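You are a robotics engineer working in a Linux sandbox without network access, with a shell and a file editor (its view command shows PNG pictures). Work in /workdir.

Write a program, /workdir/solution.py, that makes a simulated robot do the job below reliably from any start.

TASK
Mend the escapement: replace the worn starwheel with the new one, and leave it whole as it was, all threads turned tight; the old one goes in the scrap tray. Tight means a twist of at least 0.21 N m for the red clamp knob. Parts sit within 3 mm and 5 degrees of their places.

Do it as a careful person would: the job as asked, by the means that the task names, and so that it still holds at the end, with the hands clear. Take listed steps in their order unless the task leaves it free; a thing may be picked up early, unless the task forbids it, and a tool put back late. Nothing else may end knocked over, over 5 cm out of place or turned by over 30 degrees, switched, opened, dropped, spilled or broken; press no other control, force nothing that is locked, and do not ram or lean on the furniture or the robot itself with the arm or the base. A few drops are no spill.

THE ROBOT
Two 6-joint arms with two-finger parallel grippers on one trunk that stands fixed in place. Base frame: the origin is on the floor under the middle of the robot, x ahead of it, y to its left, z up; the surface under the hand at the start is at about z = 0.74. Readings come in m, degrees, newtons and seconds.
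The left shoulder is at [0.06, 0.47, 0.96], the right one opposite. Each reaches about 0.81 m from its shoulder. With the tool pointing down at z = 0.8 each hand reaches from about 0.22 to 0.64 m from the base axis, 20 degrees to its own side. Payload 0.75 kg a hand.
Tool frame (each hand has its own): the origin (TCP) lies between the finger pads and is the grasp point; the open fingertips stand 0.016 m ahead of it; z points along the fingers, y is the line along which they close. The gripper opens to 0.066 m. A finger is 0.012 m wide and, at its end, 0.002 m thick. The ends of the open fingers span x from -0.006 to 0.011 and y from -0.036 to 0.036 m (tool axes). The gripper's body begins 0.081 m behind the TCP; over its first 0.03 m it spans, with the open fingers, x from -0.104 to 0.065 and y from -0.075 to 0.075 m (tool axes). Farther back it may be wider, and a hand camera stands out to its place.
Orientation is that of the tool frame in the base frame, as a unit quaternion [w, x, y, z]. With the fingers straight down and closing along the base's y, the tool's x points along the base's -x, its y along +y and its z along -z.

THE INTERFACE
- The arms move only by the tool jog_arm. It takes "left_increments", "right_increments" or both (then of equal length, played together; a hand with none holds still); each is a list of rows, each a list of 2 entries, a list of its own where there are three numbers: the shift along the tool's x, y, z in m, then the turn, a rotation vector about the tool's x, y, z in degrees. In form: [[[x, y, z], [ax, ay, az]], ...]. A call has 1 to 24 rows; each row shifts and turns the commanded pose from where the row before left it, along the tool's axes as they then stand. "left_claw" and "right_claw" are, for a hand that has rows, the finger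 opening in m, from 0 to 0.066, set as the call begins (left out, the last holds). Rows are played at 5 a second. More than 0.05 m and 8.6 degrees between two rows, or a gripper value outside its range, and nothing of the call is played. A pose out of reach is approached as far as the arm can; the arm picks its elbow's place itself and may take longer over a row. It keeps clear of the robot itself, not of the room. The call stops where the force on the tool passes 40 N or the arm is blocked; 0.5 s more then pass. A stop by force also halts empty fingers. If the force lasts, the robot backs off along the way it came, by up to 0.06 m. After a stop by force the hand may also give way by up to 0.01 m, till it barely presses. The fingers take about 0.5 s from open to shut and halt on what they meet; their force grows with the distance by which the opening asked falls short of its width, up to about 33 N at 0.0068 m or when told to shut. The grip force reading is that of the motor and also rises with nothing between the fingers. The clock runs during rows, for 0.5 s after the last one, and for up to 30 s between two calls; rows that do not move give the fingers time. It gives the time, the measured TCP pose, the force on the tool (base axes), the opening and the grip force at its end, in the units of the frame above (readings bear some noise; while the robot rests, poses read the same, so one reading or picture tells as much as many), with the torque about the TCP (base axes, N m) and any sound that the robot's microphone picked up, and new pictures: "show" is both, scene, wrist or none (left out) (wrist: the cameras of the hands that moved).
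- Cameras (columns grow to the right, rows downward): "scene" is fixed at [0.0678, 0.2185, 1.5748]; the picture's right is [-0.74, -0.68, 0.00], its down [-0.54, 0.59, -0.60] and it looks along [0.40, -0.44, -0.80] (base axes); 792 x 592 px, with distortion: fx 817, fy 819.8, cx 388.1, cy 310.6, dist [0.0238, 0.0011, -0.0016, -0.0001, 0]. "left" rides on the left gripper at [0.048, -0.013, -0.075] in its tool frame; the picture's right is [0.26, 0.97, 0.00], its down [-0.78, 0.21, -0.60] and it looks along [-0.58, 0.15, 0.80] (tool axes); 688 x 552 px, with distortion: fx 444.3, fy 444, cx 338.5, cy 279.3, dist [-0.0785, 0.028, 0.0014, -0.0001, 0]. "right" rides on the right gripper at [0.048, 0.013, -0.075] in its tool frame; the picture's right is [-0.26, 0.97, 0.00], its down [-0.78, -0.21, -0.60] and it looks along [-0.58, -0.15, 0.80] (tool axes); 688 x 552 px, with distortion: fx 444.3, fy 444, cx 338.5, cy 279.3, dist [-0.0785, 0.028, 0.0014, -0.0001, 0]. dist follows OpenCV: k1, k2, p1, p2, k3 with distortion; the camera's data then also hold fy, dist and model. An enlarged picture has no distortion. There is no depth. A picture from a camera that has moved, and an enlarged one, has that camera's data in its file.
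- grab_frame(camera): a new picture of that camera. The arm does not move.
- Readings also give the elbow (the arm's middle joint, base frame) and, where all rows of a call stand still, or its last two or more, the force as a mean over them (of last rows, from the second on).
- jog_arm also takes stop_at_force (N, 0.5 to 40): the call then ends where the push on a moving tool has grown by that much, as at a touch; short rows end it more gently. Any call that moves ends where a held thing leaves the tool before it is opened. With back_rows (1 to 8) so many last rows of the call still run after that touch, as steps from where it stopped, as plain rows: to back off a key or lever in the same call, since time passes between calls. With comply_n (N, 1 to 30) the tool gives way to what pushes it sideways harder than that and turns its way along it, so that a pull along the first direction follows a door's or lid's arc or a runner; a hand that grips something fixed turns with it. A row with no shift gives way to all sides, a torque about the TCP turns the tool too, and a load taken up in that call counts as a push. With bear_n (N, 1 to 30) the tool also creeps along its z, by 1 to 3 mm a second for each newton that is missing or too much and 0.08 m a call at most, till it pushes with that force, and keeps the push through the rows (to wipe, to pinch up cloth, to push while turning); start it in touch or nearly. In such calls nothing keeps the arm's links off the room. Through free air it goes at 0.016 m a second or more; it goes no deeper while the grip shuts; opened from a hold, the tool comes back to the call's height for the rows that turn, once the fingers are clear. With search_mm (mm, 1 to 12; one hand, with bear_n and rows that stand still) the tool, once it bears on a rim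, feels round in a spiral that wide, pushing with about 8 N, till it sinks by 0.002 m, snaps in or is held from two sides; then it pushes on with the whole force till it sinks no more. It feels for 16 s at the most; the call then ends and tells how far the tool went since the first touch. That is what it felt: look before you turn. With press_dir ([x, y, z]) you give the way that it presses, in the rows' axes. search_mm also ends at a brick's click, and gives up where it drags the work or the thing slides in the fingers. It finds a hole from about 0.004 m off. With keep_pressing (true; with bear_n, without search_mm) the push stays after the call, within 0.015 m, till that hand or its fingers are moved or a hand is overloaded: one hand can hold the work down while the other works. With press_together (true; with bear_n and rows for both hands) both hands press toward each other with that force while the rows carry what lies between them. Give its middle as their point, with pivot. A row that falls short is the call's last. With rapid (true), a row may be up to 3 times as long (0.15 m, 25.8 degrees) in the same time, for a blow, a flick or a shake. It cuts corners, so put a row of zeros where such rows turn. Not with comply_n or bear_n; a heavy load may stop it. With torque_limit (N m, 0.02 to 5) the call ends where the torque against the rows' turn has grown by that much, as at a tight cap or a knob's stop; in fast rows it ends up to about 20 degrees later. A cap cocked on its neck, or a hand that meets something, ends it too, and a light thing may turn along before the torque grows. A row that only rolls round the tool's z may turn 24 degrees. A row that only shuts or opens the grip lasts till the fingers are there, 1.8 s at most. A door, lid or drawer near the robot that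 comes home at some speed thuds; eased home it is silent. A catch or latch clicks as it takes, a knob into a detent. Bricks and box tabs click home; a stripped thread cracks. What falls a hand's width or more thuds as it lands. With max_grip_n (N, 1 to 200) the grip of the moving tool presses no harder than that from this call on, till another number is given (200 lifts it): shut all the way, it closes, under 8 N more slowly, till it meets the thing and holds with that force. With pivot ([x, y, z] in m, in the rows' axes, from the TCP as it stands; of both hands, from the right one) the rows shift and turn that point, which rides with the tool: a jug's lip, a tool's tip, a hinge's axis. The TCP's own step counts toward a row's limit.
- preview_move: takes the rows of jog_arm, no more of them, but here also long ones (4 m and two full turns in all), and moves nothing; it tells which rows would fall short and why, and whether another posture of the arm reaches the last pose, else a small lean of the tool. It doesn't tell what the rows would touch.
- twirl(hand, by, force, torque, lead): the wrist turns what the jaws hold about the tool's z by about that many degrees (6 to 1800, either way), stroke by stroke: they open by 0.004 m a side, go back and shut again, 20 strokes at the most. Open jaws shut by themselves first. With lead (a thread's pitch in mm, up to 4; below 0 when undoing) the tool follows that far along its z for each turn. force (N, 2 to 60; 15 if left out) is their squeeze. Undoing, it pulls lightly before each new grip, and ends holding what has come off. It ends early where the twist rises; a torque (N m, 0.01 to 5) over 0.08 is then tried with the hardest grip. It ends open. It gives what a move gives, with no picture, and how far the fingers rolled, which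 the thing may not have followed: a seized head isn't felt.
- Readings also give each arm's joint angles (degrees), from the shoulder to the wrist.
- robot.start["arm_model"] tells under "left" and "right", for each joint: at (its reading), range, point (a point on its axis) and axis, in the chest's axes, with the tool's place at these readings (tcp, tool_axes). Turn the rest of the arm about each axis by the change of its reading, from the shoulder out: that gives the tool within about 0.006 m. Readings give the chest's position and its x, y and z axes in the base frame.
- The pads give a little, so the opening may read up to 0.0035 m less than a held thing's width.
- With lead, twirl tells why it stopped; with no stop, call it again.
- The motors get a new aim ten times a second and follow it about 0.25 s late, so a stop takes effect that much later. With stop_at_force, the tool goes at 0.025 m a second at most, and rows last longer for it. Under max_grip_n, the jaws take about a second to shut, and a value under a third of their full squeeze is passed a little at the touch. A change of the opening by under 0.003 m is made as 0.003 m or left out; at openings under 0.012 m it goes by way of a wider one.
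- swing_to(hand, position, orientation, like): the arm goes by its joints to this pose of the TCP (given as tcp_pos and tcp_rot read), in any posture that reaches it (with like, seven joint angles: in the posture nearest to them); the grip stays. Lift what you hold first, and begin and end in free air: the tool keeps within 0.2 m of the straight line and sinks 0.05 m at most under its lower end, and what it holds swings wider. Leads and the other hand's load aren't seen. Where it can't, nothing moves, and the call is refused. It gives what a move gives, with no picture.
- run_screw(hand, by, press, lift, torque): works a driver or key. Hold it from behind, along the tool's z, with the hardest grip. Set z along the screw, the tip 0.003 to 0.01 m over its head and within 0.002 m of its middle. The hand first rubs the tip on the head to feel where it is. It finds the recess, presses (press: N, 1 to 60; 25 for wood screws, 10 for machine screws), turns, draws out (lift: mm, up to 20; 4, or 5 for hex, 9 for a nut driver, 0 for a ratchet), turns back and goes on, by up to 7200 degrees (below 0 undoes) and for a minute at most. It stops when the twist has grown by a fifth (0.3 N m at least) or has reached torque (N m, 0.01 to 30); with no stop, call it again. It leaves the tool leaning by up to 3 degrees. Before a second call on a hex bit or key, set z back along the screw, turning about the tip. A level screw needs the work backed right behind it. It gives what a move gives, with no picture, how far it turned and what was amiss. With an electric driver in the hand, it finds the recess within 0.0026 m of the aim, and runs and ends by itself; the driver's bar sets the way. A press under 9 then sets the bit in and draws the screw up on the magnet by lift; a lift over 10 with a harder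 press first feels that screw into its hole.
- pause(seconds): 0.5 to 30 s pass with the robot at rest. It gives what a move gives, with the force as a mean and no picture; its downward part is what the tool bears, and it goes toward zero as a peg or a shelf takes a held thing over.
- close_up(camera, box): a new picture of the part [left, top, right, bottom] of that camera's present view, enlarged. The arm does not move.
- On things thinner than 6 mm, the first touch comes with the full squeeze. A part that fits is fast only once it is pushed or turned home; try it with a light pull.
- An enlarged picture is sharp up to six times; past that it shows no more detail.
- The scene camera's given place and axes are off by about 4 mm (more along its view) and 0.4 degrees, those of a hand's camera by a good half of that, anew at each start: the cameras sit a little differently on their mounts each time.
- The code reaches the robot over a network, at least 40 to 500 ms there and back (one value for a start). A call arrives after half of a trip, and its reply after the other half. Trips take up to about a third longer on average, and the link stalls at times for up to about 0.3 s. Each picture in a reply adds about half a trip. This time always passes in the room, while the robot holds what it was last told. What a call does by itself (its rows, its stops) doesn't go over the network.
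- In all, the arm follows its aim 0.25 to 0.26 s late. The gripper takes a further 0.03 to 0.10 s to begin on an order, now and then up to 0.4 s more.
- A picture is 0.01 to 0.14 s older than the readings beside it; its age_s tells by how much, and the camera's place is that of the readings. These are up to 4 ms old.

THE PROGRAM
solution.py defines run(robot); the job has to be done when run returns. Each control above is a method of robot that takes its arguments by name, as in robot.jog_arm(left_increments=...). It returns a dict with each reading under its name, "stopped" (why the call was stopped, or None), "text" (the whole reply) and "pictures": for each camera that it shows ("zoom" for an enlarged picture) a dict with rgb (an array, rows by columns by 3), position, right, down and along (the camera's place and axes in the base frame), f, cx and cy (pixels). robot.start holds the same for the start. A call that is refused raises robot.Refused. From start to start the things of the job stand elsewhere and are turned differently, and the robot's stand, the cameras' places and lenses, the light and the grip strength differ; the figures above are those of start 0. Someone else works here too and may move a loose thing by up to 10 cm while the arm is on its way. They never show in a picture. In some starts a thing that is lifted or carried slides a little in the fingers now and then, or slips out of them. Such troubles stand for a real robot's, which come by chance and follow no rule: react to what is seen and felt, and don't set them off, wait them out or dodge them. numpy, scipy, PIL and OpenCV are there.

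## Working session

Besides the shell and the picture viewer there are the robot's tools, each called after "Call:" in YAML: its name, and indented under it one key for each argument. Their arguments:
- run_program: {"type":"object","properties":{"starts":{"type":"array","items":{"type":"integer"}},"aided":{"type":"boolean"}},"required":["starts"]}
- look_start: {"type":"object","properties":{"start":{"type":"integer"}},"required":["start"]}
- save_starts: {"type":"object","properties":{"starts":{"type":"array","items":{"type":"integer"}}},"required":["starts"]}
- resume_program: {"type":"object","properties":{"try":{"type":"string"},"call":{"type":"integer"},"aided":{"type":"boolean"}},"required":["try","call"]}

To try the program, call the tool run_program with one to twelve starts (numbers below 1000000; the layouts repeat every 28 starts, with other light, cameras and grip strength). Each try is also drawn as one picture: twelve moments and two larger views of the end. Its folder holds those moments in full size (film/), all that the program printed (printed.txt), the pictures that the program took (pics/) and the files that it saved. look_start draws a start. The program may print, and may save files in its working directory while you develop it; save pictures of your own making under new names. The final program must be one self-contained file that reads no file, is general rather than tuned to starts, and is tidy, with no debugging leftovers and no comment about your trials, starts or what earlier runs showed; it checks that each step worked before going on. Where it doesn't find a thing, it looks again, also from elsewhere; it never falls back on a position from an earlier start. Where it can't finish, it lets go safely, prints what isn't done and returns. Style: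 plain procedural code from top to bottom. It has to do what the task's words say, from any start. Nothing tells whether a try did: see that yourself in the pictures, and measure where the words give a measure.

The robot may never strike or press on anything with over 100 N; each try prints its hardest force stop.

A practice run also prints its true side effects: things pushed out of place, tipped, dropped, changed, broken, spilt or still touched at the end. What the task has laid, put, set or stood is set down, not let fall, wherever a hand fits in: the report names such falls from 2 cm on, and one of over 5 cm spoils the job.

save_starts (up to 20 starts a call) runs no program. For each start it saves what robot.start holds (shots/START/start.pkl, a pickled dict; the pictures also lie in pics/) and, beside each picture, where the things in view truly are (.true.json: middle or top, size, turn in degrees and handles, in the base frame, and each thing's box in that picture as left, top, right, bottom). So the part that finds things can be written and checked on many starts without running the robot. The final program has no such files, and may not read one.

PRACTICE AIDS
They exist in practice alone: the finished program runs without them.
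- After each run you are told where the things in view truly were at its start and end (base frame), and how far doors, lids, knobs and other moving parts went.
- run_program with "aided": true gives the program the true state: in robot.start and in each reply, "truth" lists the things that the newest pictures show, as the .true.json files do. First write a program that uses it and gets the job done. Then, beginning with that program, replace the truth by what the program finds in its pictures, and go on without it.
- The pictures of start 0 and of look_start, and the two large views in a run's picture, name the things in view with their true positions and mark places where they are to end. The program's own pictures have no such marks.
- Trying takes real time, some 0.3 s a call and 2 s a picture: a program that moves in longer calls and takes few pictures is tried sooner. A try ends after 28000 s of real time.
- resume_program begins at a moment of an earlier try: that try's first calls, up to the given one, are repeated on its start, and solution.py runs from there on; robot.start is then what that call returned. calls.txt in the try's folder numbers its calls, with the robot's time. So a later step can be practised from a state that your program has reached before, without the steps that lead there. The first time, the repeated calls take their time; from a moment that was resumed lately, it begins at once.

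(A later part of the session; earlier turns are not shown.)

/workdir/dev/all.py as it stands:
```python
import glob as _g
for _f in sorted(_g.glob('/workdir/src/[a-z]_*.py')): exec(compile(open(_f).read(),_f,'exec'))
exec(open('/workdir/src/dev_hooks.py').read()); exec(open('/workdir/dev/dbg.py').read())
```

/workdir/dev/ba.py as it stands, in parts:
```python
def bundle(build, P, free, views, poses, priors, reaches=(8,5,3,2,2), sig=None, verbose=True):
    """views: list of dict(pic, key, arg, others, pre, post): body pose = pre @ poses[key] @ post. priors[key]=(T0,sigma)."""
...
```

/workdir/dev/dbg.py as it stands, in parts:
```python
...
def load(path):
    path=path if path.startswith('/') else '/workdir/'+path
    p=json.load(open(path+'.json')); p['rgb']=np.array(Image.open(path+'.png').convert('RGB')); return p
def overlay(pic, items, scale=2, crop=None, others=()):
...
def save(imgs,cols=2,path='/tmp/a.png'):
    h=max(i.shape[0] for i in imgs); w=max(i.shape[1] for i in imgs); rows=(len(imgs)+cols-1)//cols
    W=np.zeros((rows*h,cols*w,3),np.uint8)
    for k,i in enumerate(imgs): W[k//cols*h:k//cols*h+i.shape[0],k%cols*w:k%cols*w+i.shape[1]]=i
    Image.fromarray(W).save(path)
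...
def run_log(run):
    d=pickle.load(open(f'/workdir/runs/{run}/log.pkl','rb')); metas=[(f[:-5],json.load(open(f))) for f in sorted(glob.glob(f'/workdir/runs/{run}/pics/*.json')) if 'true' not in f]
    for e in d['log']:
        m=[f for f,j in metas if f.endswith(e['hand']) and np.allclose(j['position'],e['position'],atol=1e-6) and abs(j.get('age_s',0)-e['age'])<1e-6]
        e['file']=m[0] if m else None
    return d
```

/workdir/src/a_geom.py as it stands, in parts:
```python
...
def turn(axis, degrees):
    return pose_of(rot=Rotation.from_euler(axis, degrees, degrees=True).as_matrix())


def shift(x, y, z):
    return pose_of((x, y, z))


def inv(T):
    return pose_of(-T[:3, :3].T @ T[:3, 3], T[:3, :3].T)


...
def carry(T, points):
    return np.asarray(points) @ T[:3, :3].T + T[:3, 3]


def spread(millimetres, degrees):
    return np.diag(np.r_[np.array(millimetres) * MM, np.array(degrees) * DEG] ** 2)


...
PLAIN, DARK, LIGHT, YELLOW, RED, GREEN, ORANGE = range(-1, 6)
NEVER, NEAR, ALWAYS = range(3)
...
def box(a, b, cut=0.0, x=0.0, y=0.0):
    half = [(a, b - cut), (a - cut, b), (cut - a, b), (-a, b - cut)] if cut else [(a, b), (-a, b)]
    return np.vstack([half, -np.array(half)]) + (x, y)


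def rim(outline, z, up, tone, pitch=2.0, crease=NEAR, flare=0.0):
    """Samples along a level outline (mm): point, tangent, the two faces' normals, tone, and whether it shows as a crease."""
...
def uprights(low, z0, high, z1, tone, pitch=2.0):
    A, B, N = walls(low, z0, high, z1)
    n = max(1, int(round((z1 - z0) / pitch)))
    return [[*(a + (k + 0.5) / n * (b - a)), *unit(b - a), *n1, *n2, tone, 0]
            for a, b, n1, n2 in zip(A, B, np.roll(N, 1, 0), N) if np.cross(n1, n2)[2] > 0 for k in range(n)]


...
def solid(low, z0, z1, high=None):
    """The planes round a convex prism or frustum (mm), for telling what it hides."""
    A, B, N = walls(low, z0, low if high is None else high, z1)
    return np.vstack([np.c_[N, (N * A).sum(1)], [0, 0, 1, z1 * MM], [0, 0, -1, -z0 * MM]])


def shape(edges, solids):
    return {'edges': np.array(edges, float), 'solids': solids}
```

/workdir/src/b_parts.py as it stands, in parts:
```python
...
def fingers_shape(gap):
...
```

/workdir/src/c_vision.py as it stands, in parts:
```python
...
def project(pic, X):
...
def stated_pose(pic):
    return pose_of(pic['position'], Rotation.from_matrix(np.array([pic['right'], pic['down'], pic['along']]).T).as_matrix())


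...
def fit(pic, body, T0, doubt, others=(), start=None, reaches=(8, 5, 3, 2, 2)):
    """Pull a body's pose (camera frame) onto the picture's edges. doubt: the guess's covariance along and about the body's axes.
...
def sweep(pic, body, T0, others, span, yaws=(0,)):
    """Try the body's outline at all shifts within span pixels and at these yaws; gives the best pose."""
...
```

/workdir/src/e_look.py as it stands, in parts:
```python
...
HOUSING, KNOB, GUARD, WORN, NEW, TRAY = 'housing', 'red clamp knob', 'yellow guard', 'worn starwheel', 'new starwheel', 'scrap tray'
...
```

View /tmp/a.png

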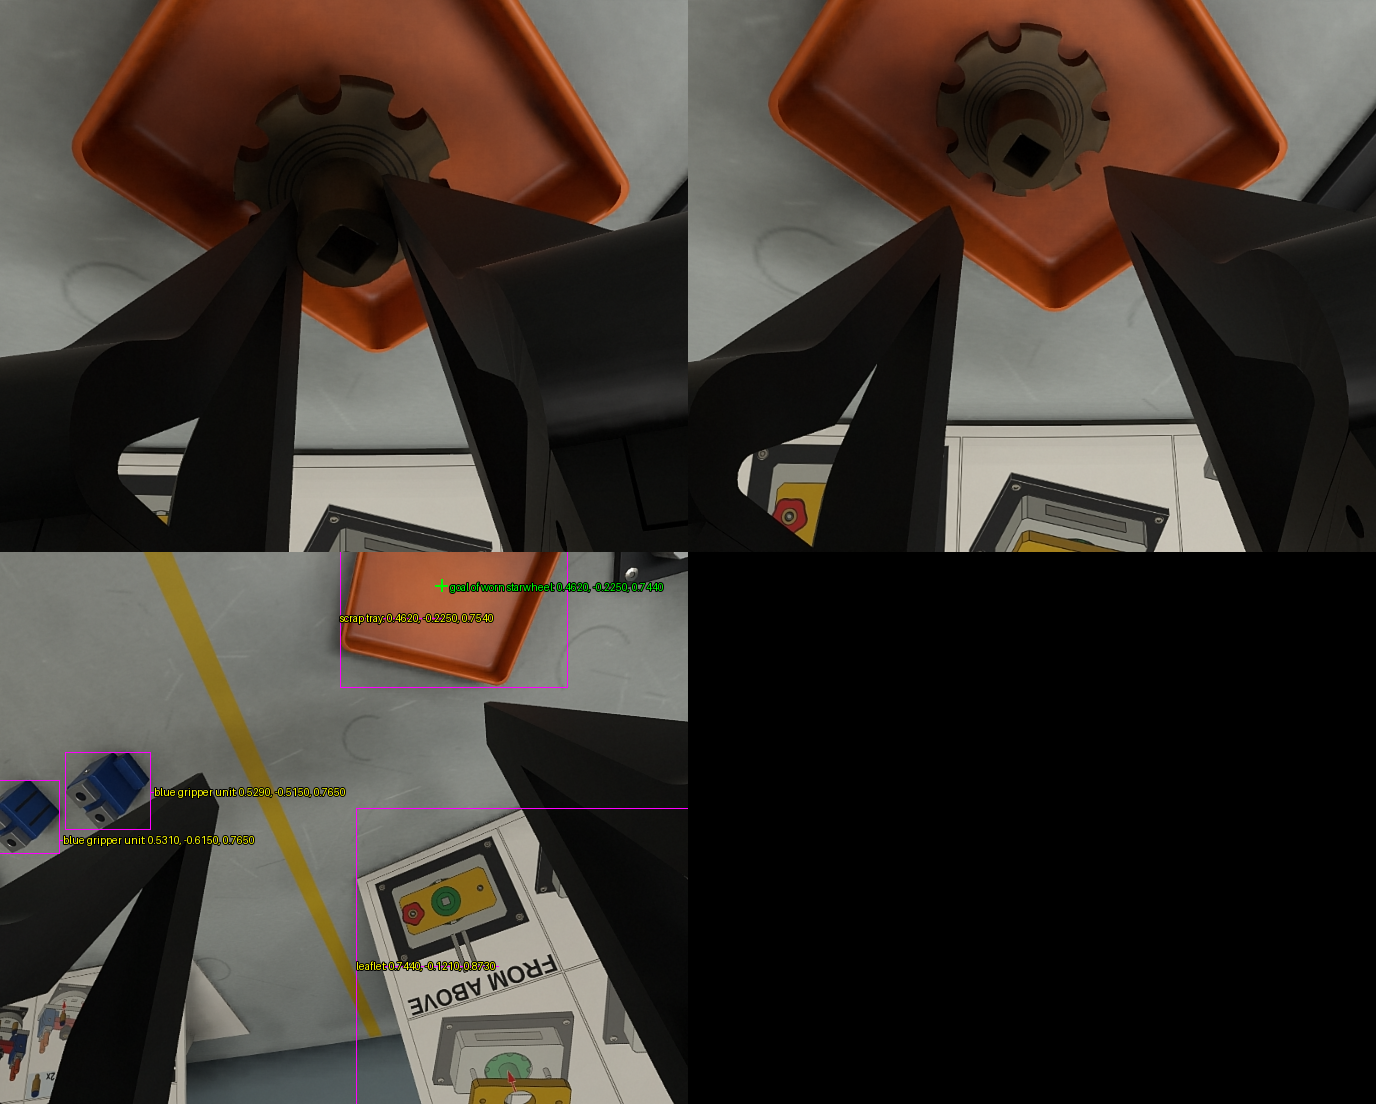

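```bash
cd /workdir && cat > /tmp/t9.py <<'E'
exec(open('/workdir/dev/all.py').read()); exec(open('/workdir/dev/ba.py').read())
import json
d6=run_log('006_start0')
def build(P,arg):
    top,low=box(P['a'],P['b'],P['c']),box(P['a0'],P['b0'],P['c'])
    return shape(rim(top,P['z'],1,ORANGE,4.2,NEVER)+rim(low,P['z0'],-1,ORANGE,4.2,NEVER)+uprights(low,0,top,28,ORANGE,4),[solid(low,0,P['z'],top)])
P=dict(a=60,b=50,c=3,a0=60,b0=50,z=27,z0=0)
views=[];poses={};pri={}
for s in range(0,28,2):
    f=glob.glob(f'/workdir/shots/{s}/pics/*scene.png')[0][:-4]; pic=load(f)
    t=[t for t in json.load(open(f+'.true.json'))['things'] if t['name']=='scrap tray'][0]
    T=inv(stated_pose(pic))@shift(*t['centre'][:2],.74)@turn('z',t['yaw'])
    T=sweep(pic,build(P,0),T,(),15); r=fit(pic,build(P,0),T,spread([6]*3,[.4]*3))
    if r['share']>.6: poses[f]=r['pose']; pri[f]=(T,[.005]*3+[.007]*3); views.append(dict(pic=pic,key=f))
for e in [e for e in d6['log'] if e['file'] and e['file'][-9:] in ('170_right','177_right') ][::2]:
    pic=load(e['file']); T=inv(e['camera'])@e['at'][TRAY]; oth=[(fingers_shape(e['gap']),inv(e['mount']),.002)]
    T=sweep(pic,build(P,0),T,oth,70,(-4,0,4)); T=fit(pic,build(P,0),T,spread([8]*3,[2]*3),oth,reaches=(14,10,6,4))['pose']
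    poses[e['file']]=T; pri[e['file']]=(T,[.005]*3+[.03]*3); views.append(dict(pic=pic,key=e['file'],others=oth))
print(len(views))
for it in range(2): P,poses=bundle(build,P,list(P),views,poses,pri,reaches=(8,5,3,2,2) if it==0 else (3,2,2),sig={'a':.2,'b':.2,'z0':.5})
imgs=[]
for v in views[:2]+views[-2:]:
    T=poses[v['key']]; 
    if 'scene' in v['key']:
        u,w=project(v['pic'],carry(T,[[0,0,.012]]))[0]; imgs.append(overlay(v['pic'],[(build(P,0),T)],4,(u-86,w-69,u+86,w+69)))
    else: imgs.append(overlay(v['pic'],[(build(P,0),T)],1,others=v['others']))
print([round(fit(v['pic'],build(P,0),poses[v['key']],spread([2]*3,[2]*3),v.get('others',()))['share'],2) for v in views])
save(imgs,2)
E
python /tmp/t9.py
```

```text
Traceback (most recent call last):
  File "/tmp/t9.py", line 11, in <module>
    t=[t for t in json.load(open(f+'.true.json'))['things'] if t['name']=='scrap tray'][0]
      ~~~~~~~~~~~~~~~~~~~~~~~~~~~~~~~~~~~~~~~~~~~~~~~~~~~~~~~~~~~~~~~~~~~~~~~~~~~~~~~~~^^^
IndexError: list index out of range
```

View /tmp/a.png

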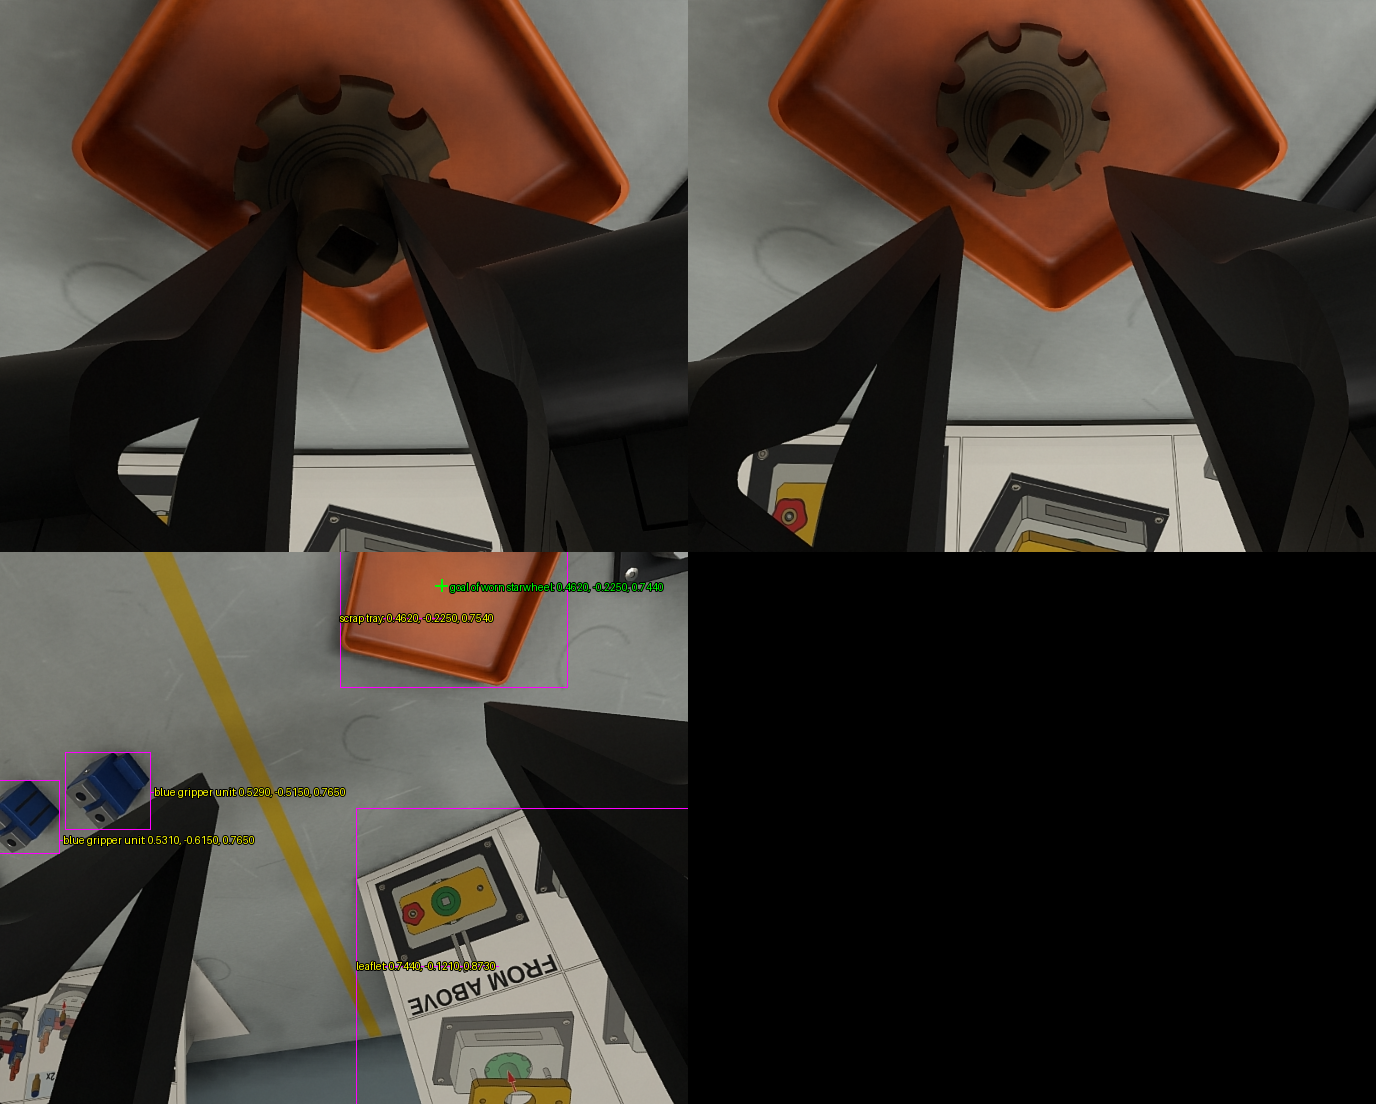

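```bash
cd /workdir && sed -i "s/    t=\[t for t in json.load(open(f+'.true.json'))\['things'\] if t\['name'\]=='scrap tray'\]\[0\]/    t=[t for t in json.load(open(f+'.true.json'))['things'] if t['name']=='scrap tray']\n    if not t: continue\n    t=t[0]/" /tmp/t9.py && python /tmp/t9.py
```

```text
15
inl 0.94 rms 0.3 {'a': '59.78~0.11', 'b': '49.86~0.09', 'c': '4.76~0.15', 'a0': '57.94~0.21', 'b0': '47.83~0.18', 'z': '25.46~0.55', 'z0': '0.19~0.44'}
inl 0.94 rms 0.29 {'a': '59.69~0.11', 'b': '49.79~0.09', 'c': '4.79~0.15', 'a0': '57.97~0.21', 'b0': '47.84~0.18', 'z': '25.57~0.55', 'z0': '0.34~0.44'}
[0.89, 0.97, 0.64, 0.83, 0.79, 1.0, 0.87, 0.83, 1.0, 1.0, 0.9, 0.99, 0.85, 1.0, 1.0]
```

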